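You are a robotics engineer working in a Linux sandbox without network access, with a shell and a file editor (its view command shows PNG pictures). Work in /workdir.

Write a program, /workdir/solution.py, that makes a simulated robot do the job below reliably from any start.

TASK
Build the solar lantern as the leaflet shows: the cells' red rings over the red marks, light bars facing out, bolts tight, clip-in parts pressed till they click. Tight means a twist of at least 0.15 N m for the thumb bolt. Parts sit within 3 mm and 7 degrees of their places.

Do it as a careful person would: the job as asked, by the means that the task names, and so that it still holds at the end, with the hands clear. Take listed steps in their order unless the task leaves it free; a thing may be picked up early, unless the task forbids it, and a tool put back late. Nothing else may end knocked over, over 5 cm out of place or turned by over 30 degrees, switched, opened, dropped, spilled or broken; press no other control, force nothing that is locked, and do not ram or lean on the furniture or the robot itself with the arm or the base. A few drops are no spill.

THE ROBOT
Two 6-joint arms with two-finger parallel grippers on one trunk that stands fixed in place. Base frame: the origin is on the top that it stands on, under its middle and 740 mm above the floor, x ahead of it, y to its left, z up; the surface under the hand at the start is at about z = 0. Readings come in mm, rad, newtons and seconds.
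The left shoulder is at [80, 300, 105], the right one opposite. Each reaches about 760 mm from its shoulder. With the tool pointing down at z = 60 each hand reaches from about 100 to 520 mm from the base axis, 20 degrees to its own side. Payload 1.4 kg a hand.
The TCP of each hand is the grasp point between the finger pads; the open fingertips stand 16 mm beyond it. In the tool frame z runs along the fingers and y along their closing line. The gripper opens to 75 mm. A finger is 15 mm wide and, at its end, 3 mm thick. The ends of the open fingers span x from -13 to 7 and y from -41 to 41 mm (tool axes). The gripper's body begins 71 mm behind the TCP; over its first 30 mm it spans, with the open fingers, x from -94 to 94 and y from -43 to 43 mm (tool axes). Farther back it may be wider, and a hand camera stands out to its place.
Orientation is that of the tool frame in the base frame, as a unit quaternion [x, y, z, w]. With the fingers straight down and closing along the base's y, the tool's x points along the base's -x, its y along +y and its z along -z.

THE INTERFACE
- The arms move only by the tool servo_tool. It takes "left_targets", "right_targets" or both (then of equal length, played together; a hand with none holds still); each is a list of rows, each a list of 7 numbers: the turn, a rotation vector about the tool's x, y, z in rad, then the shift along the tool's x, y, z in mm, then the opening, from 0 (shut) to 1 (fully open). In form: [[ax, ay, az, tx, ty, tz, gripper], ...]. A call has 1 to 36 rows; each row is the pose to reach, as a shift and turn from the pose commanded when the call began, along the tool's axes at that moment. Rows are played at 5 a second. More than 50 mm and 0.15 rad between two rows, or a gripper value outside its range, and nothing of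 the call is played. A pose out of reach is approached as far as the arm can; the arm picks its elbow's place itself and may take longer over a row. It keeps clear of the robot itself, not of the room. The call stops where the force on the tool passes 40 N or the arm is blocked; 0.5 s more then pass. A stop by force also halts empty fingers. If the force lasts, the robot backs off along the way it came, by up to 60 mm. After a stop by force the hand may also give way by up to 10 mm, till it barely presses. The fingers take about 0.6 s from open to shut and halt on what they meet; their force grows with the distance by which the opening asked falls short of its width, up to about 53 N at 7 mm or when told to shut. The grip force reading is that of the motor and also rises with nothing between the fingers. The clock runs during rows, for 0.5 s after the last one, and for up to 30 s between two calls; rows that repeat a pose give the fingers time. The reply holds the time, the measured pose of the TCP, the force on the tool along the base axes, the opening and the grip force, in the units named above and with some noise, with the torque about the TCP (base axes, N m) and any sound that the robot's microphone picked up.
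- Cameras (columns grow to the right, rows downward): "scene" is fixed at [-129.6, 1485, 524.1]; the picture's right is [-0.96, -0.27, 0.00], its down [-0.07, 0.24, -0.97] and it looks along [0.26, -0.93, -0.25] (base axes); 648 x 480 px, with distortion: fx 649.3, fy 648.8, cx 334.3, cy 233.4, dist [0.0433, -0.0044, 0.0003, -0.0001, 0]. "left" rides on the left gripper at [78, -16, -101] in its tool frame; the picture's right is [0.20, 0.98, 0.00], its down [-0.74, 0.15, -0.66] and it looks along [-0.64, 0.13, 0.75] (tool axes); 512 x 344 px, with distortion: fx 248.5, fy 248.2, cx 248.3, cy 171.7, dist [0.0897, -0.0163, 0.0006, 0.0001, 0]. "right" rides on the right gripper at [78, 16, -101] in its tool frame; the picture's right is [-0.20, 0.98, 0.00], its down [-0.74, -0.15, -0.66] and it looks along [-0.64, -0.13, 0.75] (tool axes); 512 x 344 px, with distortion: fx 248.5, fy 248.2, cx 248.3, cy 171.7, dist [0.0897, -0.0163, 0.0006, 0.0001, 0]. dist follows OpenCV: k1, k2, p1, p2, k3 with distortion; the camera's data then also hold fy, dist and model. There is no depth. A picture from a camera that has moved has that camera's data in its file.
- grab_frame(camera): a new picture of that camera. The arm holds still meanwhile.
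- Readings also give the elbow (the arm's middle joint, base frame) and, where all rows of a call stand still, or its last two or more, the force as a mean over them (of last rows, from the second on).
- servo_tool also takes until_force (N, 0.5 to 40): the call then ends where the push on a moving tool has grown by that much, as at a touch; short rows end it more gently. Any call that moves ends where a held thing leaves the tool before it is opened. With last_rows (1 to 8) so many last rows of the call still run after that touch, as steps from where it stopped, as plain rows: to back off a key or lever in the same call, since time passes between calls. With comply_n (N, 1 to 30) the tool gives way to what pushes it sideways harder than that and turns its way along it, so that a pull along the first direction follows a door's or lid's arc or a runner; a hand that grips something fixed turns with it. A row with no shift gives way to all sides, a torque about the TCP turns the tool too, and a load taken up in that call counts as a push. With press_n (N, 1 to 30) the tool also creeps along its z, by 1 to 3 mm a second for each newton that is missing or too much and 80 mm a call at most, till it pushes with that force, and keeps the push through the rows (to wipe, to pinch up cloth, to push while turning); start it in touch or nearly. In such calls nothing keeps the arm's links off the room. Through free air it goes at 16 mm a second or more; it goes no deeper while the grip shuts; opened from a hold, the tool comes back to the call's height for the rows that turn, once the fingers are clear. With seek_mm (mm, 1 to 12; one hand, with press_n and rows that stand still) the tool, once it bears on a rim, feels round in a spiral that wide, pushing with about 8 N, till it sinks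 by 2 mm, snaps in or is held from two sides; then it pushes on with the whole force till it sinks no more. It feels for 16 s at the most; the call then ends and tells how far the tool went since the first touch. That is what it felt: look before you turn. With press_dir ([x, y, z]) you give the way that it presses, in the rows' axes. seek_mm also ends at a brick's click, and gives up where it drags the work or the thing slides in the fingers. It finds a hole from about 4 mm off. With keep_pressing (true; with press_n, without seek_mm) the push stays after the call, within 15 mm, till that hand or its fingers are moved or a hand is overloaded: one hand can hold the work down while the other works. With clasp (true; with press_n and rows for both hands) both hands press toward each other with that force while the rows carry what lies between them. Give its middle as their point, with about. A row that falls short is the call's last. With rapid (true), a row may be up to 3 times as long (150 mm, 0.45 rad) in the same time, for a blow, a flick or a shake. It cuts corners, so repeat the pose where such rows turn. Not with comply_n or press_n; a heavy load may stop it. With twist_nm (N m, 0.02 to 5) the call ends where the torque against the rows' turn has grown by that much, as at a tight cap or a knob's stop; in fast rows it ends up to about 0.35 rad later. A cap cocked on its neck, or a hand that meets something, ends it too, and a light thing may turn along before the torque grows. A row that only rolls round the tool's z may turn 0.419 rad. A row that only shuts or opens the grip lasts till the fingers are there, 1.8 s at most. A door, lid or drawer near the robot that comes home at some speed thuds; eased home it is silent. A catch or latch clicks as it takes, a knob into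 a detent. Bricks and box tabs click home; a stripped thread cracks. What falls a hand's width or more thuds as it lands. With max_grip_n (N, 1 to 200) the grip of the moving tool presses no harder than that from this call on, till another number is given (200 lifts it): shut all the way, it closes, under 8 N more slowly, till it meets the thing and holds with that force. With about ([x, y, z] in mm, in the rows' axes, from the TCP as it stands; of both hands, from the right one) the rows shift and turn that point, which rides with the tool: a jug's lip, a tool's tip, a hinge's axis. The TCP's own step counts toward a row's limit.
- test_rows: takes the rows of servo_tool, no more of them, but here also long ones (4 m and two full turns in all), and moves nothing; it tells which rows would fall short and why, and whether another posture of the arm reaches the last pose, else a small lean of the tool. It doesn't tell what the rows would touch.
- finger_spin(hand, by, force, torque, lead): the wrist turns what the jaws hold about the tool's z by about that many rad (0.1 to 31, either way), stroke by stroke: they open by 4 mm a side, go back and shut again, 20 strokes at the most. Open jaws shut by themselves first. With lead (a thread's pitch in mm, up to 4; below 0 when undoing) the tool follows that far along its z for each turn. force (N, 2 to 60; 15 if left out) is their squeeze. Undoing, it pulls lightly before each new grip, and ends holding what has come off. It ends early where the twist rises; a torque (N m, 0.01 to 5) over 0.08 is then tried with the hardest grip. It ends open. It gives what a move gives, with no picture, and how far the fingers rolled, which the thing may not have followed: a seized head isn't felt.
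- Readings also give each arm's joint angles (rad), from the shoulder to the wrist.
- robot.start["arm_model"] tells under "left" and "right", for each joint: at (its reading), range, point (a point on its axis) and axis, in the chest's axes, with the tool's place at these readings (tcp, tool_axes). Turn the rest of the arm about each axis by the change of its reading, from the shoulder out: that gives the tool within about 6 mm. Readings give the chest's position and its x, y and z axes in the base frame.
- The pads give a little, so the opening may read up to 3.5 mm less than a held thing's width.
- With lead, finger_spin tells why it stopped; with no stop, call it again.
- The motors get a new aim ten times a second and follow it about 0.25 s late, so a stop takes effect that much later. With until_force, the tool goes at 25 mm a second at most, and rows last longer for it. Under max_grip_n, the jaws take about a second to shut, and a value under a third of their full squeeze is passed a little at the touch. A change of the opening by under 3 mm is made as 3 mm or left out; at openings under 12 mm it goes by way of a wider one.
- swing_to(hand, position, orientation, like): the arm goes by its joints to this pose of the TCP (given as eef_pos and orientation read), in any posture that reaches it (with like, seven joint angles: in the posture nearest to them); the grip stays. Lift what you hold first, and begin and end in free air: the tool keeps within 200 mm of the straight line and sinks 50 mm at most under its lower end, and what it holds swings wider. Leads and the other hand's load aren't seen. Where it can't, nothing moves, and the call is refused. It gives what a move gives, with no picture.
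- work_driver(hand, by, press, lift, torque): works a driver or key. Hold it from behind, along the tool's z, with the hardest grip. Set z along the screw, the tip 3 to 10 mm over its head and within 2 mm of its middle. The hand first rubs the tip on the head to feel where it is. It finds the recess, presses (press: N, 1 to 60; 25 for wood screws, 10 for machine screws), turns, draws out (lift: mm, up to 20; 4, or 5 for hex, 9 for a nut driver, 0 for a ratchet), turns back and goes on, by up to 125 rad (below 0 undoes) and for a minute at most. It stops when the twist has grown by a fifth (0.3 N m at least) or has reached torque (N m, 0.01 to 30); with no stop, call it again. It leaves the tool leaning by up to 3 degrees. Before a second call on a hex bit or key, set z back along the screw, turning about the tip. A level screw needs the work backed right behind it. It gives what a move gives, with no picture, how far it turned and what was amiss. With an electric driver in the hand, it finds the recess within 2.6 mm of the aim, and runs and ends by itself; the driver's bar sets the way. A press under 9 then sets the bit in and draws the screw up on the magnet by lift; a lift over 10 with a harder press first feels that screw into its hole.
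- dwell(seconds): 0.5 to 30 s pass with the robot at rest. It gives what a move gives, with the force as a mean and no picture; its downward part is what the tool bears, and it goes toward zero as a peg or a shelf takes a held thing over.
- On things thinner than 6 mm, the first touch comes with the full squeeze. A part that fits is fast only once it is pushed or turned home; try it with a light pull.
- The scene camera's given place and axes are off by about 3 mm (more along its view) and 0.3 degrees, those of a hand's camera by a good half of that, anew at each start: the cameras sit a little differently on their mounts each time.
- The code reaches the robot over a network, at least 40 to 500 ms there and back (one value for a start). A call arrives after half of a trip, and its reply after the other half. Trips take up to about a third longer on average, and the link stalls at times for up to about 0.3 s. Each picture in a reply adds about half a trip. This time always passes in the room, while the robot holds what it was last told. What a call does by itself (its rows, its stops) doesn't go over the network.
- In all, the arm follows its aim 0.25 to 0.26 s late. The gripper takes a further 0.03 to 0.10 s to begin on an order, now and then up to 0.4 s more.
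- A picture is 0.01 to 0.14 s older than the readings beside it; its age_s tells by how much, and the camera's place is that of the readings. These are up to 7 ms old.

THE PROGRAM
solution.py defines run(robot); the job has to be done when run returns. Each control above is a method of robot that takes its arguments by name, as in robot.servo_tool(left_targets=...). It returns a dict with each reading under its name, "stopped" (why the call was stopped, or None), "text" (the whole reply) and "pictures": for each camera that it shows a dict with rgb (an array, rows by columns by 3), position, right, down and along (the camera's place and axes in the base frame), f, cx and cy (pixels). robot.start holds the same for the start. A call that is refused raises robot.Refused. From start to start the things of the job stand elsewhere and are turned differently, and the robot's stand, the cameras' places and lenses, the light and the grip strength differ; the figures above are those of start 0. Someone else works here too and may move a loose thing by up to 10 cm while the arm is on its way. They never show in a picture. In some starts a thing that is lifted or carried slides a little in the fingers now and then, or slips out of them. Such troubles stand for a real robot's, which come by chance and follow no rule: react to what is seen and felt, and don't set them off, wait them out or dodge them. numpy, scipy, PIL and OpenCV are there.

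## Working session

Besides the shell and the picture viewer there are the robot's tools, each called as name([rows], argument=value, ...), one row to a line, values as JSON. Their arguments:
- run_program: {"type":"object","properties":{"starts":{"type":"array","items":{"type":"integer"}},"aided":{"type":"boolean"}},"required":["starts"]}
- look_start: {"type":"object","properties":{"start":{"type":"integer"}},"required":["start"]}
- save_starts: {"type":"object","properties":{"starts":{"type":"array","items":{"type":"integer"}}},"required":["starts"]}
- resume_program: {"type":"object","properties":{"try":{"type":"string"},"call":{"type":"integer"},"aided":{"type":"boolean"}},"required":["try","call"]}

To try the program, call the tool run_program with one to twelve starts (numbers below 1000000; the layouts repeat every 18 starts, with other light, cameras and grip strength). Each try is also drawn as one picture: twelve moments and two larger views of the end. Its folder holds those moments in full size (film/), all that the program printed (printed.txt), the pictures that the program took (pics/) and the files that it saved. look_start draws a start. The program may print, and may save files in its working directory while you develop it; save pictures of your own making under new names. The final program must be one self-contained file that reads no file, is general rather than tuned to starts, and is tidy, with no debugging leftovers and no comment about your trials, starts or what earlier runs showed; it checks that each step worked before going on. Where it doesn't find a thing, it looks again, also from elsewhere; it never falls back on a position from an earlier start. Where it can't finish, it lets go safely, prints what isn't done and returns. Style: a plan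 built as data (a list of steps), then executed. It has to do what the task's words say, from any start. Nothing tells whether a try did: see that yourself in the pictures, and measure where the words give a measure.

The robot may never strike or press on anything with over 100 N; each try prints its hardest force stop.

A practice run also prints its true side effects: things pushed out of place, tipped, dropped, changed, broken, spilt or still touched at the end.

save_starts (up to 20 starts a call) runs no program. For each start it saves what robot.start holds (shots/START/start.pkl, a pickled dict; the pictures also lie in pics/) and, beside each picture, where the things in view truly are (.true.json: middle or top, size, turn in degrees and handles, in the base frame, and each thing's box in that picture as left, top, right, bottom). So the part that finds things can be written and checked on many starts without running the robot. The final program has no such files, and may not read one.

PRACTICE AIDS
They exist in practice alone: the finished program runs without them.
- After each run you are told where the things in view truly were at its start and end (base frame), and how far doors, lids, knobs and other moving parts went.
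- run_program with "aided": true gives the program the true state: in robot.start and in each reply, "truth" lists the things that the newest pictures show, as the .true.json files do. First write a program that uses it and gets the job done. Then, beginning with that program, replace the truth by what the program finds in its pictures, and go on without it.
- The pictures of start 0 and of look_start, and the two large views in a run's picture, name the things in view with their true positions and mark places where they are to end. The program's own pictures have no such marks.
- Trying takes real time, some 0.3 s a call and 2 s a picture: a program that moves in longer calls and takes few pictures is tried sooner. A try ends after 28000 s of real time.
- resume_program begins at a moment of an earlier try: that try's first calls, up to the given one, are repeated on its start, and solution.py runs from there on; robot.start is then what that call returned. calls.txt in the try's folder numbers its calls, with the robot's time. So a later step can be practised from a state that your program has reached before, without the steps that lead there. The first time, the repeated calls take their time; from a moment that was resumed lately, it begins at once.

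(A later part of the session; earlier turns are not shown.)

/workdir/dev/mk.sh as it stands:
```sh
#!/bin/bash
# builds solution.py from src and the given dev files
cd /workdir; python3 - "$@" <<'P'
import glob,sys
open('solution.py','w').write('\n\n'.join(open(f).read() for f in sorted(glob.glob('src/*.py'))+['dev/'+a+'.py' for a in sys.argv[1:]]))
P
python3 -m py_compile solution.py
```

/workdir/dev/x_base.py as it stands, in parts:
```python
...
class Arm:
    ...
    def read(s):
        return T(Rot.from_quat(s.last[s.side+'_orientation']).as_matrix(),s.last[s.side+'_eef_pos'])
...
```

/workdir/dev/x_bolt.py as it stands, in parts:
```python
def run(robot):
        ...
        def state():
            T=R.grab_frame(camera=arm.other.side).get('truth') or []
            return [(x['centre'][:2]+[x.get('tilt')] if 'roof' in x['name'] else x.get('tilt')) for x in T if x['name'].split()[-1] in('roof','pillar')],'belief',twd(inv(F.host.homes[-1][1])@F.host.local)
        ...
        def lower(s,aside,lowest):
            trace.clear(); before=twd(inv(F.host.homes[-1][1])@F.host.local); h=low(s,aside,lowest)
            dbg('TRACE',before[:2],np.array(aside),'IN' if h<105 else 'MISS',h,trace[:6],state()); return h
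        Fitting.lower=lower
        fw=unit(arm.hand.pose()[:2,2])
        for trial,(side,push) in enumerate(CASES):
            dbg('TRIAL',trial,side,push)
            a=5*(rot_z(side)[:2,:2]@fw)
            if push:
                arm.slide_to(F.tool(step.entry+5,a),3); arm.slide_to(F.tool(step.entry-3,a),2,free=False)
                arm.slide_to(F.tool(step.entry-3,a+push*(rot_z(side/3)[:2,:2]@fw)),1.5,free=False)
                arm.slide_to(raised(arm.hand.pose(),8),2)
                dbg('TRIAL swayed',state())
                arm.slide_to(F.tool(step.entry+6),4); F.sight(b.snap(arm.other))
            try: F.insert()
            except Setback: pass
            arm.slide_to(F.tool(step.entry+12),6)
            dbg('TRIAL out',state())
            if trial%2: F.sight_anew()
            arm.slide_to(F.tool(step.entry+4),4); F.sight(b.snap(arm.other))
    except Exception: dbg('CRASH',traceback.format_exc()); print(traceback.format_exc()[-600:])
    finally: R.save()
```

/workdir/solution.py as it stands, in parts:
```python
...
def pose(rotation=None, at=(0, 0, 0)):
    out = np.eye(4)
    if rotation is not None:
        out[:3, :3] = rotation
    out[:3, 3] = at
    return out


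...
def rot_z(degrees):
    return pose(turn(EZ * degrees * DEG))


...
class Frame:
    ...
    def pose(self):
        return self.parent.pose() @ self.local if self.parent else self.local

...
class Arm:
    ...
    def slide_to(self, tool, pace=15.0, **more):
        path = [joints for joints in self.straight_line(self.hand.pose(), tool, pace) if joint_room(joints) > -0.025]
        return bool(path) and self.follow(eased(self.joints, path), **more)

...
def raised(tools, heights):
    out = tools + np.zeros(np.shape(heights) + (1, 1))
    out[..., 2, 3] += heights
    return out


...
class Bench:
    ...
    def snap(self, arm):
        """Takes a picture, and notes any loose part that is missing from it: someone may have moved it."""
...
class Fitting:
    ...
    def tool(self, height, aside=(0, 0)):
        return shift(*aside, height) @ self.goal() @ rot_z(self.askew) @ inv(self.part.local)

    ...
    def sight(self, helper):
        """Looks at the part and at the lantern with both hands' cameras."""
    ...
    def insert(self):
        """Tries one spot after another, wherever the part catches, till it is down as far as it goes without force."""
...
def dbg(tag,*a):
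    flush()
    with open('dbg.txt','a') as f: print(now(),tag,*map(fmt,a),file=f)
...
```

resume_program(try="041_start76", call=560, aided=true)

```text
start 76: the program ran to its end; ended at 1413 s after 179 calls; force stops 0; side effects: ln bolt0 is still touched; picture: runs/048_start76/film.png
truly, at the start (base frame, mm): lantern foot middle [308.0, -71.0, 10.0], turned -28.0 degrees; dimmer board middle [217.0, 139.0, 37.0], turned -122.0 degrees; lantern deck middle [428.0, 118.0, 20.0], turned -92.0 degrees; lamp core middle [217.0, -223.0, 19.0], turned 69.0 degrees; light bar middle [370.0, -186.0, 29.0], turned -90.0 degrees; light bar middle [369.0, -228.0, 29.0], turned -90.0 degrees; light bar middle [369.0, -270.0, 29.0], turned -90.0 degrees; light bar middle [369.0, -312.0, 29.0], turned -90.0 degrees; mirror disc middle [177.0, -85.0, 9.0], turned -56.0 degrees; lantern pillar middle [478.0, -142.0, 54.0], turned -90.0 degrees; lantern pillar middle [477.0, -190.0, 54.0], turned -90.0 degrees; lantern roof middle [509.0, 105.0, 8.0], turned -90.0 degrees; lantern cell middle [246.0, 211.0, 16.0], turned -122.0 degrees; lantern cell middle [276.0, 192.0, 16.0], turned 58.0 degrees; dimmer knob middle [453.0, -350.0, 8.0], turned 58.0 degrees; port stopper middle [445.0, 245.0, 6.0], turned 37.0 degrees
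truly, at the end (base frame, mm): lantern foot middle [308.0, -70.0, 10.0], turned -27.0 degrees; lantern deck middle [308.0, -70.0, 35.0], turned -27.0 degrees; lamp core middle [307.0, -71.0, 59.0], turned 153.0 degrees; light bar middle [302.0, -80.0, 70.0], turned -27.0 degrees; light bar middle [317.0, -75.0, 70.0], turned 63.0 degrees; light bar middle [312.0, -61.0, 70.0], turned 153.0 degrees; light bar middle [298.0, -65.0, 70.0], turned -117.0 degrees; lantern globe middle [307.0, -71.0, 72.0], turned -121.0 degrees; mirror disc middle [308.0, -71.0, 109.0], turned 163.0 degrees; lantern pillar middle [254.0, -43.0, 79.0], turned -59.0 degrees; lantern pillar middle [361.0, -98.0, 79.0], turned -172.0 degrees; lantern roof middle [308.0, -70.0, 126.0], turned -27.0 degrees; dimmer knob middle [342.0, -89.0, 44.0], turned -100.0 degrees; port stopper middle [274.0, -53.0, 37.0], turned 151.0 degrees; thumb bolt middle [250.0, -37.0, 208.0], turned -57.0 degrees; thumb bolt middle [478.0, -293.0, 74.0], turned -90.0 degrees
```

```bash
cd /workdir; grep "TRACE\|TRIAL\|CRASH\|felt\|SETBACK" runs/048_start76/dbg.txt | sed 's/lantern //g; s/\.00//g' | cut -c1-290
```

```text
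578 TRIAL 0 0 4
583 TRIAL swayed [[0 0 [307 -70 0]] belief [0.2 -0.4 1. -0. -0.  0.3]]
600 TRACE [0.1 -0.3] [0. 0.] IN 73.26 [[-0.1  0.8 125.3] [-0.6  1.3 123.6] [0.1  1.2 120.9] [2.8 -0.6 118.4] [0.1  1.2 116. ] [0.9  0.3 113.3]] [[1 1 [307 -69 1]] belief [0.1 -0.3 0.9 -0. -0.  0.2]]
602 TRIAL out [[0 0 [307 -70 0]] belief [0.1 -0.3 0.9 -0. -0.  0.2]]
605 TRIAL 1 90 6
610 TRIAL swayed [[0 0 [307 -70 0]] belief [0.2 -0.1 0.9 -0.1 -0.  0.3]]
625 TRACE [0.1 0. ] [0. 0.] IN 74.89 [[0.1  0.7 123.7] [0.7  1.1 121.5] [0.6 -0.3 118.6] [1.  -0.6 115.1] [1.2  0. 111.6] [1.3  0. 108.5]] [[1 1 [306 -69 1]] belief [0.1 0.  0.8 -0.1 0.  0.3]]
627 TRIAL out [[0 0 [307 -70 0]] belief [0.1 0.  0.8 -0.1 0.  0.3]]
633 TRIAL 2 -90 7
638 TRIAL swayed [[0 0 [307 -70 0]] belief [0.  0.1 0.9 -0.1 0.  0.3]]
656 TRACE [0.1 0.1] [0. 0.] IN 75.23 [[0.4 -0.9 125.6] [-0.6  0.2 123.1] [0.3  0. 120.9] [1.2 -0. 119.5] [-0.3  0.4 117.7] [0.2  0.1 115.1]] [[2 0 [308 -69 1]] belief [0.1 0.1 0.9 -0.1 0.  0.3]]
658 TRIAL out [[0 0 [307 -70 0]] belief [0.1 0.1 0.9 -0.1 0.  0.3]]
661 TRIAL 3 0 9
666 TRIAL swayed [[0 0 [308 -70 0]] belief [0.1 0.2 0.9 -0.2 0.  0.3]]
683 TRACE [0.1 0.2] [0. 0.] IN 74.45 [[-0.5 -1.8 123.8] [0.4  0.6 120.4] [1.2  0.1 118.4] [-0.6  0.6 116.1] [1.9 -1.2 114.2] [-1.2  1.6 111.4]] [[2 1 [308 -69 2]] belief [0.1 0.2 0.9 -0.2 0.  0.3]]
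685 TRIAL out [[0 0 [307 -70 0]] belief [0.1 0.2 0.9 -0.2 0.  0.3]]
691 TRIAL 4 0 12
696 TRIAL swayed [[4 0 [309 -67 2]] belief [0.  0.4 0.7 -0.1 0.  0.2]]
706 TRACE [-1. -1.9] [0. 0.] MISS 121.26 [[1.1  0.6 127. ] [-0.4  3.2 124.6] [3.2  0.2 122.5] [0.7  3.5 121.6] [1.5  1. 121.3]] [[4 0 [309 -67 3]] belief [-1. -1.9 0.8 2.2 -0.1 -3.4]]
714 TRACE [-1.6 0.4] [-0.4 0.4] MISS 122.09 [[0.9  0.1 124.1] [-0.6  3.9 122.5] [1.4  3.1 122.4] [1.2  1.2 122.1]] [[1 1 [307 -71 1]] belief [-1.6 0.4 0.3 -0.1 0. -0.5]]
734 TRACE [-1.9 0.7] [0.1 -0.8] IN 75.84 [[0.1 -1.6 126.4] [0.2 -0.6 123.8] [0.9  0.5 122. ] [1.3  0.4 120.8] [-0.3  3.2 119.4] [0.8 -0.7 117.7]] [[3 2 [305 -68 1]] belief [0. 0. 0. 0. 0. 0.]]
736 TRIAL out [[0 0 [308 -70 0]] belief [0. 0. 0. 0. 0. 0.]]
```

```bash
cd /workdir; python3 - <<'P'
s=open('dev/x_bolt.py').read()
a=s.index("            if push:"); b=s.index("            try: F.insert()")
s=s[:a]+'''            home=np.array(F.host.pose()[:2,3])
            for k in range(5):
                a=4.5*(rot_z(side)[:2,:2]@fw)
                arm.slide_to(F.tool(step.entry+4,a),3); arm.slide_to(F.tool(step.entry-7,a),2.2,free=False)
                arm.slide_to(raised(arm.hand.pose(),9),2)
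                st=state(); dbg('TRIAL swayed',st)
                if max([t for t in st[0] if not isinstance(t,list)],default=0)>=push: break
            arm.slide_to(F.tool(step.entry+7),4); F.sight(b.snap(arm.other))
'''+s[b:]
open('dev/x_bolt.py','w').write(s)
P
dev/mk.sh dbg x_bolt; echo "STATE='/workdir/runs/041_start76/st/0560.pkl'; CASES=[(0,6),(60,9),(-60,10),(20,12)]" >> solution.py
```

```text
(no output)
```

resume_program(try="041_start76", call=560, aided=true)

```text
start 76: the program ran to its end; ended at 1501 s after 238 calls; force stops 0; side effects: ln bolt0 is still touched; picture: runs/049_start76/film.png
truly, at the start (base frame, mm): lantern foot middle [308.0, -71.0, 10.0], turned -28.0 degrees; dimmer board middle [217.0, 139.0, 37.0], turned -122.0 degrees; lantern deck middle [428.0, 118.0, 20.0], turned -92.0 degrees; lamp core middle [217.0, -223.0, 19.0], turned 69.0 degrees; light bar middle [370.0, -186.0, 29.0], turned -90.0 degrees; light bar middle [369.0, -228.0, 29.0], turned -90.0 degrees; light bar middle [369.0, -270.0, 29.0], turned -90.0 degrees; light bar middle [369.0, -312.0, 29.0], turned -90.0 degrees; mirror disc middle [177.0, -85.0, 9.0], turned -56.0 degrees; lantern pillar middle [478.0, -142.0, 54.0], turned -90.0 degrees; lantern pillar middle [477.0, -190.0, 54.0], turned -90.0 degrees; lantern roof middle [509.0, 105.0, 8.0], turned -90.0 degrees; lantern cell middle [246.0, 211.0, 16.0], turned -122.0 degrees; lantern cell middle [276.0, 192.0, 16.0], turned 58.0 degrees; dimmer knob middle [453.0, -350.0, 8.0], turned 58.0 degrees; port stopper middle [445.0, 245.0, 6.0], turned 37.0 degrees
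truly, at the end (base frame, mm): lantern foot middle [308.0, -70.0, 10.0], turned -27.0 degrees; lantern deck middle [308.0, -70.0, 35.0], turned -27.0 degrees; lamp core middle [307.0, -71.0, 59.0], turned 153.0 degrees; light bar middle [302.0, -80.0, 70.0], turned -27.0 degrees; light bar middle [317.0, -75.0, 70.0], turned 63.0 degrees; light bar middle [312.0, -61.0, 70.0], turned 153.0 degrees; light bar middle [298.0, -65.0, 70.0], turned -117.0 degrees; lantern globe middle [307.0, -71.0, 72.0], turned -122.0 degrees; mirror disc middle [308.0, -70.0, 109.0], turned 163.0 degrees; lantern pillar middle [254.0, -43.0, 79.0], turned -59.0 degrees; lantern pillar middle [361.0, -98.0, 79.0], turned -171.0 degrees; lantern roof middle [308.0, -70.0, 126.0], turned -27.0 degrees; dimmer knob middle [342.0, -89.0, 44.0], turned -100.0 degrees; port stopper middle [274.0, -53.0, 37.0], turned 151.0 degrees; thumb bolt middle [251.0, -41.0, 207.0], turned -58.0 degrees; thumb bolt middle [478.0, -293.0, 74.0], turned -90.0 degrees
```

```bash
cd /workdir; grep "TRACE\|TRIAL\|CRASH\|felt\|SETBACK" runs/049_start76/dbg.txt | sed 's/lantern //g; s/\.00//g' | cut -c1-290
```

```text
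579 TRIAL 0 0 6
583 TRIAL swayed [[0 0 [307 -70 0]] belief [0.3 -0.3 1. -0.1 0.  0.2]]
587 TRIAL swayed [[0 0 [307 -70 0]] belief [0.3 -0.3 1. -0.1 0.  0.2]]
591 TRIAL swayed [[4 3 [309 -64 3]] belief [0.3 -0.3 1. -0.1 0.  0.2]]
595 TRIAL swayed [[0 0 [307 -70 0]] belief [0.3 -0.3 1. -0.1 0.  0.2]]
599 TRIAL swayed [[0 0 [308 -70 0]] belief [0.3 -0.3 1. -0.1 0.  0.2]]
615 TRACE [0.2 -0.3] [0. 0.] MISS 108.47 [[-0.8 -1.5 124.1] [1.  -0.8 121.8] [-0.1  1. 119.9] [1.8  0.5 119.4] [1.7  0.3 117.6] [0.7  1.2 115.9]] [[1 1 [306 -69 1]] belief [0.2 -0.3 1. -0.1 0.1 0.2]]
627 TRACE [0.4 -0.1] [-0.4 0.4] IN 77.36 [[-0.6  0.6 112.8] [1.4 -0.2 110.3] [0.1  1.1 107.6] [-0.9  2.3 106.6] [0.9 -0.4 99.2] [-0.1 -0.1 91.5]] [[3 3 [304 -67 1]] belief [0.4 -0.1 0.9 -0.  0.1 0.2]]
629 TRIAL out [[0 0 [307 -70 0]] belief [0.4 -0.1 0.9 -0.  0.1 0.2]]
632 TRIAL 1 60 9
636 TRIAL swayed [[0 0 [308 -70 0]] belief [0.3 -0.1 0.9 -0.  0.1 0.2]]
640 TRIAL swayed [[0 0 [308 -70 0]] belief [0.3 -0.1 0.9 -0.  0.1 0.2]]
644 TRIAL swayed [[0 0 [308 -70 0]] belief [0.3 -0.1 0.9 -0.  0.1 0.2]]
648 TRIAL swayed [[0 0 [308 -70 0]] belief [0.3 -0.1 0.9 -0.  0.1 0.2]]
652 TRIAL swayed [[0 0 [308 -70 0]] belief [0.3 -0.1 0.9 -0.  0.1 0.2]]
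662 TRACE [0.2 0. ] [0. 0.] MISS 121.29 [[0.3  0. 125. ] [0.1  0.1 123.3] [-1.4  1.6 121.7] [2.5  0.7 122. ] [0.4  2.7 121.3]] [[1 1 [307 -69 1]] belief [0.2 0.  0.9 -0.1 0.1 0.2]]
671 TRACE [0. 0.] [-0.4 0.4] MISS 120.93 [[-1.6  0.6 126.3] [-0.8  0.2 123.5] [-0.5  1.5 121.5] [0.7  2.4 121.4] [1.3  2.9 120.9]] [[1 1 [309 -69 1]] belief [0.  0.  0.9 -0.1 0.1 0.2]]
679 TRACE [-0.1 0. ] [0.1 -0.8] MISS 121.03 [[-1.7 -1. 125.5] [0.6 -2.2 122.5] [-1.  2.2 121.3] [4.4  4.5 121. ]] [[3 3 [312 -67 3]] belief [-0.1 0.  0.8 -0.1 0.1 0.2]]
688 TRACE [-0.1 0. ] [0.6 0.8] MISS 120.85 [[0.9 -0.8 125.2] [-1.6  1.8 121.4] [3.5  1.6 121.3] [1.3  4.1 120.8]] [[2 2 [310 -68 2]] belief [-0.1 0.  0.8 -0.1 0.1 0.2]]
704 TRACE [-0.1 0. ] [-1.1 -0.2] IN 72.99 [[-1.2 -0.3 125.9] [-0.4 -0.3 122.6] [-0.9  0.9 120.6] [0.7 -1.2 117.7] [-2.5  1.6 115.3] [1.8 -2. 112.1]] [[1 0 [307 -70 0]] belief [-0.1 0.  0.8 -0.1 0.1 0.2]]
706 TRIAL out [[0 0 [307 -70 0]] belief [-0.1 0.  0.8 -0.1 0.1 0.2]]
712 TRIAL 2 -60 10
716 TRIAL swayed [[0 0 [308 -70 0]] belief [-0.2 0.1 0.7 -0.1 0.1 0.1]]
720 TRIAL swayed [[0 0 [308 -70 0]] belief [-0.2 0.1 0.7 -0.1 0.1 0.1]]
724 TRIAL swayed [[0 0 [308 -70 0]] belief [-0.2 0.1 0.7 -0.1 0.1 0.1]]
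728 TRIAL swayed [[0 0 [308 -70 0]] belief [-0.2 0.1 0.7 -0.1 0.1 0.1]]
732 TRIAL swayed [[0 0 [308 -70 0]] belief [-0.2 0.1 0.7 -0.1 0.1 0.1]]
749 TRACE [-0.3 0.2] [0. 0.] IN 73.30 [[-1.  -1.9 125.5] [0.  -1.3 122.6] [-0.5  0.9 120.3] [0.6  0.4 118.4] [-0.  0.8 115.6] [0.4  0.6 113.1]] [[0 0 [307 -70 0]] belief [-0.3 0.2 0.6 -0.  0.1 0. ]]
751 TRIAL out [[0 0 [307 -70 0]] belief [-0.3 0.2 0.6 -0.  0.1 0. ]]
754 TRIAL 3 20 12
758 TRIAL swayed [[0 0 [308 -70 0]] belief [-0.3 0.2 0.6 0.  0. -0.1]]
762 TRIAL swayed [[0 0 [308 -70 0]] belief [-0.3 0.2 0.6 0.  0. -0.1]]
766 TRIAL swayed [[0 0 [308 -70 0]] belief [-0.3 0.2 0.6 0.  0. -0.1]]
770 TRIAL swayed [[0 0 [308 -70 0]] belief [-0.3 0.2 0.6 0.  0. -0.1]]
774 TRIAL swayed [[0 0 [308 -70 0]] belief [-0.3 0.2 0.6 0.  0. -0.1]]
790 TRACE [-0.4 0.2] [0. 0.] IN 72.72 [[-0.5  0.9 126.4] [0.5 -0.3 122.4] [0.1  0.2 119.4] [0.5 -1.6 116.6] [-1.  -0. 113.3] [1.1 -1.3 110.1]] [[2 2 [305 -69 0]] belief [-0.4 0.2 0.6 0.  0. -0.1]]
792 TRIAL out [[0 0 [308 -70 0]] belief [-0.4 0.2 0.6 0.  0. -0.1]]
```

```bash
cd /workdir; python3 - <<'P'
s=open('dev/x_bolt.py').read()
a=s.index("            home="); b=s.index("            try: F.insert()")
s=s[:a]+'''            arm.slide_to(F.tool(step.entry+4,4.5*fw),3)
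            for k in range(8):
                a=(4.5+1.5*k)*(rot_z(side)[:2,:2]@fw)
                arm.slide_to(F.tool(step.entry-7,a),2.2,free=False)
                st=state(); dbg('TRIAL swaying',st[0])
                if max([t for t in st[0] if not isinstance(t,list)],default=0)>=push: break
            arm.slide_to(raised(arm.hand.pose(),9),2); dbg('TRIAL swayed',state())
            arm.slide_to(F.tool(step.entry+8),4); F.sight(b.snap(arm.other))
'''+s[b:]
open('dev/x_bolt.py','w').write(s)
P
dev/mk.sh dbg x_bolt; echo "STATE='/workdir/runs/041_start76/st/0560.pkl'; CASES=[(0,8),(40,10),(-40,11),(0,13)]" >> solution.py
```

```text
(no output)
```

resume_program(try="041_start76", call=560, aided=true)

```text
start 76: the program ran to its end; ended at 1384 s after 164 calls; force stops 0; side effects: ln bolt0 is still touched; picture: runs/050_start76/film.png
truly, at the start (base frame, mm): lantern foot middle [308.0, -71.0, 10.0], turned -28.0 degrees; dimmer board middle [217.0, 139.0, 37.0], turned -122.0 degrees; lantern deck middle [428.0, 118.0, 20.0], turned -92.0 degrees; lamp core middle [217.0, -223.0, 19.0], turned 69.0 degrees; light bar middle [370.0, -186.0, 29.0], turned -90.0 degrees; light bar middle [369.0, -228.0, 29.0], turned -90.0 degrees; light bar middle [369.0, -270.0, 29.0], turned -90.0 degrees; light bar middle [369.0, -312.0, 29.0], turned -90.0 degrees; mirror disc middle [177.0, -85.0, 9.0], turned -56.0 degrees; lantern pillar middle [478.0, -142.0, 54.0], turned -90.0 degrees; lantern pillar middle [477.0, -190.0, 54.0], turned -90.0 degrees; lantern roof middle [509.0, 105.0, 8.0], turned -90.0 degrees; lantern cell middle [246.0, 211.0, 16.0], turned -122.0 degrees; lantern cell middle [276.0, 192.0, 16.0], turned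 58.0 degrees; dimmer knob middle [453.0, -350.0, 8.0], turned 58.0 degrees; port stopper middle [445.0, 245.0, 6.0], turned 37.0 degrees
truly, at the end (base frame, mm): lantern foot middle [308.0, -70.0, 10.0], turned -27.0 degrees; lantern deck middle [308.0, -71.0, 35.0], turned -27.0 degrees; lamp core middle [307.0, -71.0, 59.0], turned 153.0 degrees; light bar middle [302.0, -80.0, 70.0], turned -27.0 degrees; light bar middle [317.0, -75.0, 70.0], turned 63.0 degrees; light bar middle [312.0, -61.0, 70.0], turned 153.0 degrees; light bar middle [298.0, -65.0, 70.0], turned -117.0 degrees; lantern globe middle [307.0, -71.0, 72.0], turned -122.0 degrees; mirror disc middle [308.0, -71.0, 109.0], turned 163.0 degrees; lantern pillar middle [255.0, -42.0, 79.0], turned -57.0 degrees; lantern pillar middle [366.0, -86.0, 79.0], turned -179.0 degrees; lantern roof middle [313.0, -57.0, 125.0], turned -15.0 degrees; dimmer knob middle [342.0, -89.0, 44.0], turned -100.0 degrees; port stopper middle [274.0, -53.0, 37.0], turned 151.0 degrees; thumb bolt middle [253.0, -38.0, 206.0], turned -57.0 degrees; thumb bolt middle [478.0, -293.0, 74.0], turned -90.0 degrees
```

```bash
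cd /workdir; grep "TRACE\|TRIAL\|CRASH\|felt\|SETBACK" runs/050_start76/dbg.txt | sed 's/lantern //g; s/\.00//g' | cut -c1-290
```

```text
578 TRIAL 0 0 8
581 TRIAL swaying [3 3 [310 -66 3]]
583 TRIAL swaying [3 2 [309 -66 3]]
585 TRIAL swaying [5 3 [311 -64 5]]
587 TRIAL swaying [6 3 [311 -63 7]]
589 TRIAL swaying [7 3 [312 -63 7]]
591 TRIAL swaying [8 3 [313 -63 8]]
593 TRIAL swayed [[9 3 [313 -63 3]] belief [0.3 -0.3 1. -0.1 -0.  0.3]]
603 TRACE [-1.8 -7.9] [0. 0.] MISS 120.49 [[-0.6  1.9 125.9] [0.7  2. 123.3] [0.2  2.8 121.3] [1.7  4.9 120.7] [1.5  3.2 120.5]] [[9 4 [314 -62 7]] belief [-1.8 -7.9 1.2 3.2 -0.1 -3.5]]
617 TRACE [-2.4 -8.2] [-0.4 0.4] IN 74.44 [[-1.3 -0.3 124.8] [2.3 -0.1 120.6] [-0.4  1.9 118.3] [1.5  1.4 114.7] [0.9  0.6 111. ] [-0.1  0.6 107.2]] [[1 0 [308 -70 1]] belief [0. 0. 0. 0. 0. 0.]]
619 TRIAL out [[0 0 [307 -71 0]] belief [0. 0. 0. 0. 0. 0.]]
622 TRIAL 1 40 10
625 TRIAL swaying [5 5 [310 -63 5]]
627 TRIAL swaying [5 5 [310 -62 6]]
629 TRIAL swaying [6 6 [310 -61 6]]
631 TRIAL swaying [8 8 [310 -58 9]]
633 TRIAL swaying [9 9 [310 -57 9]]
635 TRIAL swaying [9 11 [309 -55 10]]
637 TRIAL swayed [[11 12 [308 -54 5]] belief [-0.6 0.6 0.4 -0.1 0.2 0.4]]
647 TRACE [5.9 -13.1] [0. 0.] MISS 120.42 [[1.  1.5 125.9] [-0.4  0.4 122.7] [1.4  0.9 121.2] [0.4  3.5 120.4] [1.2  2.4 120.4]] [[12 12 [309 -52 11]] belief [5.9 -13.1  0.7  4.8  0.1  0.6]]
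663 TRACE [5.9 -13.9] [-0.4 0.4] IN 74.58 [[-0.2 -0.6 124.8] [0.3  0. 122.7] [-0.4  1.3 120.3] [0.5 -0.5 117. ] [0.5  0.3 114.3] [-0.3  1.6 111.4]] [[2 16 [309 -58 3]] belief [0. 0. 0. 0. 0. 0.]]
665 TRIAL out [[2 16 [309 -58 3]] belief [0. 0. 0. 0. 0. 0.]]
671 TRIAL 2 -40 11
674 TRIAL swaying [4 18 [313 -56 4]]
676 TRIAL swayed [[4 18 [313 -56 3]] belief [3.6 -10.1 -0.  2.5 -0.2 10.2]]
691 TRACE [1.3 -13.5] [0. 0.] IN 72.56 [[-2.4  0.5 122.8] [-0.2 -1.3 119.4] [-0.6 -1.5 117. ] [-0.3 -0.7 113.4] [0.6 -1.6 109.6] [-2.1  0.4 106.5]] [[1 18 [312 -58 1]] belief [0. 0. 0. 0. 0. 0.]]
693 TRIAL out [[1 18 [312 -58 1]] belief [0. 0. 0. 0. 0. 0.]]
696 TRIAL 3 0 13
699 TRIAL swaying [6 18 [314 -54 6]]
701 TRIAL swayed [[6 18 [314 -55 3]] belief [1.6 -10.9 -0.4  0.7 -0.6 11.1]]
716 TRACE [1.2 -14.7] [0. 0.] IN 71.52 [[1.5 -0.7 120.9] [0.5 -0.5 117.6] [-0.5  0.7 114. ] [1.3  0.9 111.3] [1.1  0.1 108.4] [-0.5  1. 105.2]] [[2 19 [313 -57 1]] belief [0. 0. 0. 0. 0. 0.]]
718 TRIAL out [[1 19 [313 -57 1]] belief [0. 0. 0. 0. 0. 0.]]
```

```bash
cd /workdir; python3 - <<'P'
import glob,re,numpy as np,collections
S=collections.defaultdict(list); roofs=[]
for d in sorted(glob.glob('runs/03[5-7]_*')+glob.glob('runs/041_*')):
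    L=open(d+'/dbg.txt').read().split('\n'); step=None; cur=None
    for l in L:
        if m:=re.search('STATE before (.*) t=',l): step=re.sub(r' \d|first |second ','',m[1])
        if 'insert doubt' in l: cur=[]; S[step].append((d[5:8]+'/'+d[-2:],cur))
        if m:=re.search(r'peck .* -> \[(.*?)\]',l):
            if cur is not None: cur.append([float(x) for x in m[1].split()])
for k,v in S.items():
    n=[len(c) for _,c in v]; lat=[np.hypot(*p[:2]) for _,c in v for p in c[:-1]]
    print(k,len(v),'pecks hist',sorted(collections.Counter(n).items()),'lat',np.percentile(lat,[50,90,100]).round(1) if lat else '')
for t,c in S['roof']:
    if len(c)>1: print(t,[(p[0],p[1],p[2]) for p in c])
P
```

```text
cell 72 pecks hist [(1, 66), (2, 5), (3, 1)] lat [1.5 3.1 4.7]
dimmer board 36 pecks hist [(1, 28), (2, 6), (3, 1), (5, 1)] lat [1.5 1.9 2.3]
deck 36 pecks hist [(1, 31), (2, 2), (3, 1), (4, 2)] lat [1.2 2.2 2.3]
port stopper 39 pecks hist [(2, 24), (3, 8), (4, 2), (5, 1), (16, 4)] lat [2.2 5.3 6.4]
dimmer knob 35 pecks hist [(2, 30), (3, 1), (4, 4)] lat [4.4 5.5 6.1]
lamp core 35 pecks hist [(1, 34), (4, 1)] lat [1.6 1.7 1.7]
light bar 140 pecks hist [(1, 122), (2, 12), (3, 3), (4, 2), (6, 1)] lat [1.6 2.7 3.8]
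globe 35 pecks hist [(1, 34), (2, 1)] lat [2.5 2.5 2.5]
mirror disc 35 pecks hist [(1, 35)] lat 
pillar 70 pecks hist [(1, 59), (2, 3), (3, 4), (4, 3), (5, 1)] lat [1.7 3.2 4.2]
roof 35 pecks hist [(1, 30), (2, 4), (4, 1)] lat [1.9 3.7 6. ]
thumb bolt 72 pecks hist [(1, 20), (2, 27), (3, 2), (4, 13), (5, 2), (6, 4), (7, 1), (9, 1), (10, 1), (15, 1)] lat [2.2 5.1 9.6]
handle 35 pecks hist [(1, 19), (2, 2), (3, 3), (4, 5), (6, 1), (7, 2), (9, 2), (15, 1)] lat [1.  1.9 2.5]
035/43 [(0.1, 0.6, 5.2), (0.8, -0.2, 0.6)]
035/48 [(-5.8, 1.7, 2.9), (0.6, 0.1, 5.2), (-1.4, 1.3, 4.9), (-1.3, -0.8, 0.8)]
036/63 [(-1.2, 0.2, 4.6), (1.7, 0.8, 0.2)]
037/59 [(2.1, 0.1, 5.9), (-0.3, 1.2, 0.6)]
041/89 [(1.6, 1.2, 3.8), (-1.0, -0.6, 0.9)]
```

```bash
cd /workdir; grep -l "stopper does not go in" runs/03[5-7]_*/dbg.txt runs/041_*/dbg.txt | xargs grep -c "stopper does not go in"; diff bak/src_041/83_fitting.py src/83_fitting.py; awk 'length>132' src/*.py | wc -l; awk '{print length}' src/*.py | sort -n | tail -3; dev/mk.sh dbg x_run
```

```text
4
4a5,8
> # A part bears on something once so many strokes in a row (halts) have taken it down by less than least. It is then lifted
> # for the next try, whose aim makes up for a share of how far it went aside.
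> Touch = namedtuple('Touch', 'stroke least halts lift share')
> FIRM, LIGHT = Touch(8.5, 5, 1, 2.5, 0.2), Touch(3, 1.4, 2, 4, 0)
16,17c20,21
<         self.host = builder.placed[step.host][0]
<         self.seat = inv(self.host.pose()) @ self.goal()
---
>         self.host, host_seat = builder.placed[step.host]
>         self.seat = inv(host_seat) @ builder.seat_of(step) @ self.twin
75a80,89
>     def touch_at(self, height):
>         """The loose roof sways on its pillars under a bolt that is pressed on it, till the bolt is well inside."""
>         return LIGHT if self.step.kind == 'bolt' and height > self.step.entry - 14 else FIRM
> 
>     def draw_roof_back(self):
>         """From now on the bolt is aimed at where its hole should be, and takes a roof that has swayed along."""
>         deck, seat = self.host.homes[-1]
>         if norm((self.host.local - seat)[:2, 3]) > 1.5:
>             self.host.put(deck, seat, IN_SEAT)
> 
78c92
<         height = self.offset()[2]
---
>         height, halts = self.offset()[2], 0
80c94,97
<             self.arm.slide_to(self.tool(max(height - 8.5, lowest - (3.5 if self.aloft else 5)), aside), 2.2, free=False)
---
>             touch = self.touch_at(height)
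>             if self.step.kind == 'bolt' and height < self.step.entry - 7:
>                 self.draw_roof_back()
>             self.arm.slide_to(self.tool(max(height - touch.stroke, lowest - (3.5 if self.aloft else 5)), aside), 2.2, free=False)
82c99,100
<             if height <= lowest or height > before - 5:
---
>             halts = halts + 1 if height > before - touch.least else 0
>             if height <= lowest or halts >= touch.halts:
118c136,137
<             arm.slide_to(self.tool(caught + 2.5, aside), 3)
---
>             touch = self.touch_at(caught)
>             arm.slide_to(self.tool(caught + touch.lift, aside), 3)
121c140,142
<             arm.home_on(self.tool(caught + 2.5, aside), 0.6, 1)
---
>             elif count and touch is LIGHT:
>                 self.sight(self.builder.snap(arm.other))
>             arm.home_on(self.tool(caught + touch.lift, aside), 0.6, 1)
123c144
<             drift = 0.6 * drift + 0.2 * (self.offset()[:2] - aside)
---
>             drift = 0.6 * drift + touch.share * (self.offset()[:2] - aside)
4
134
134
135
```

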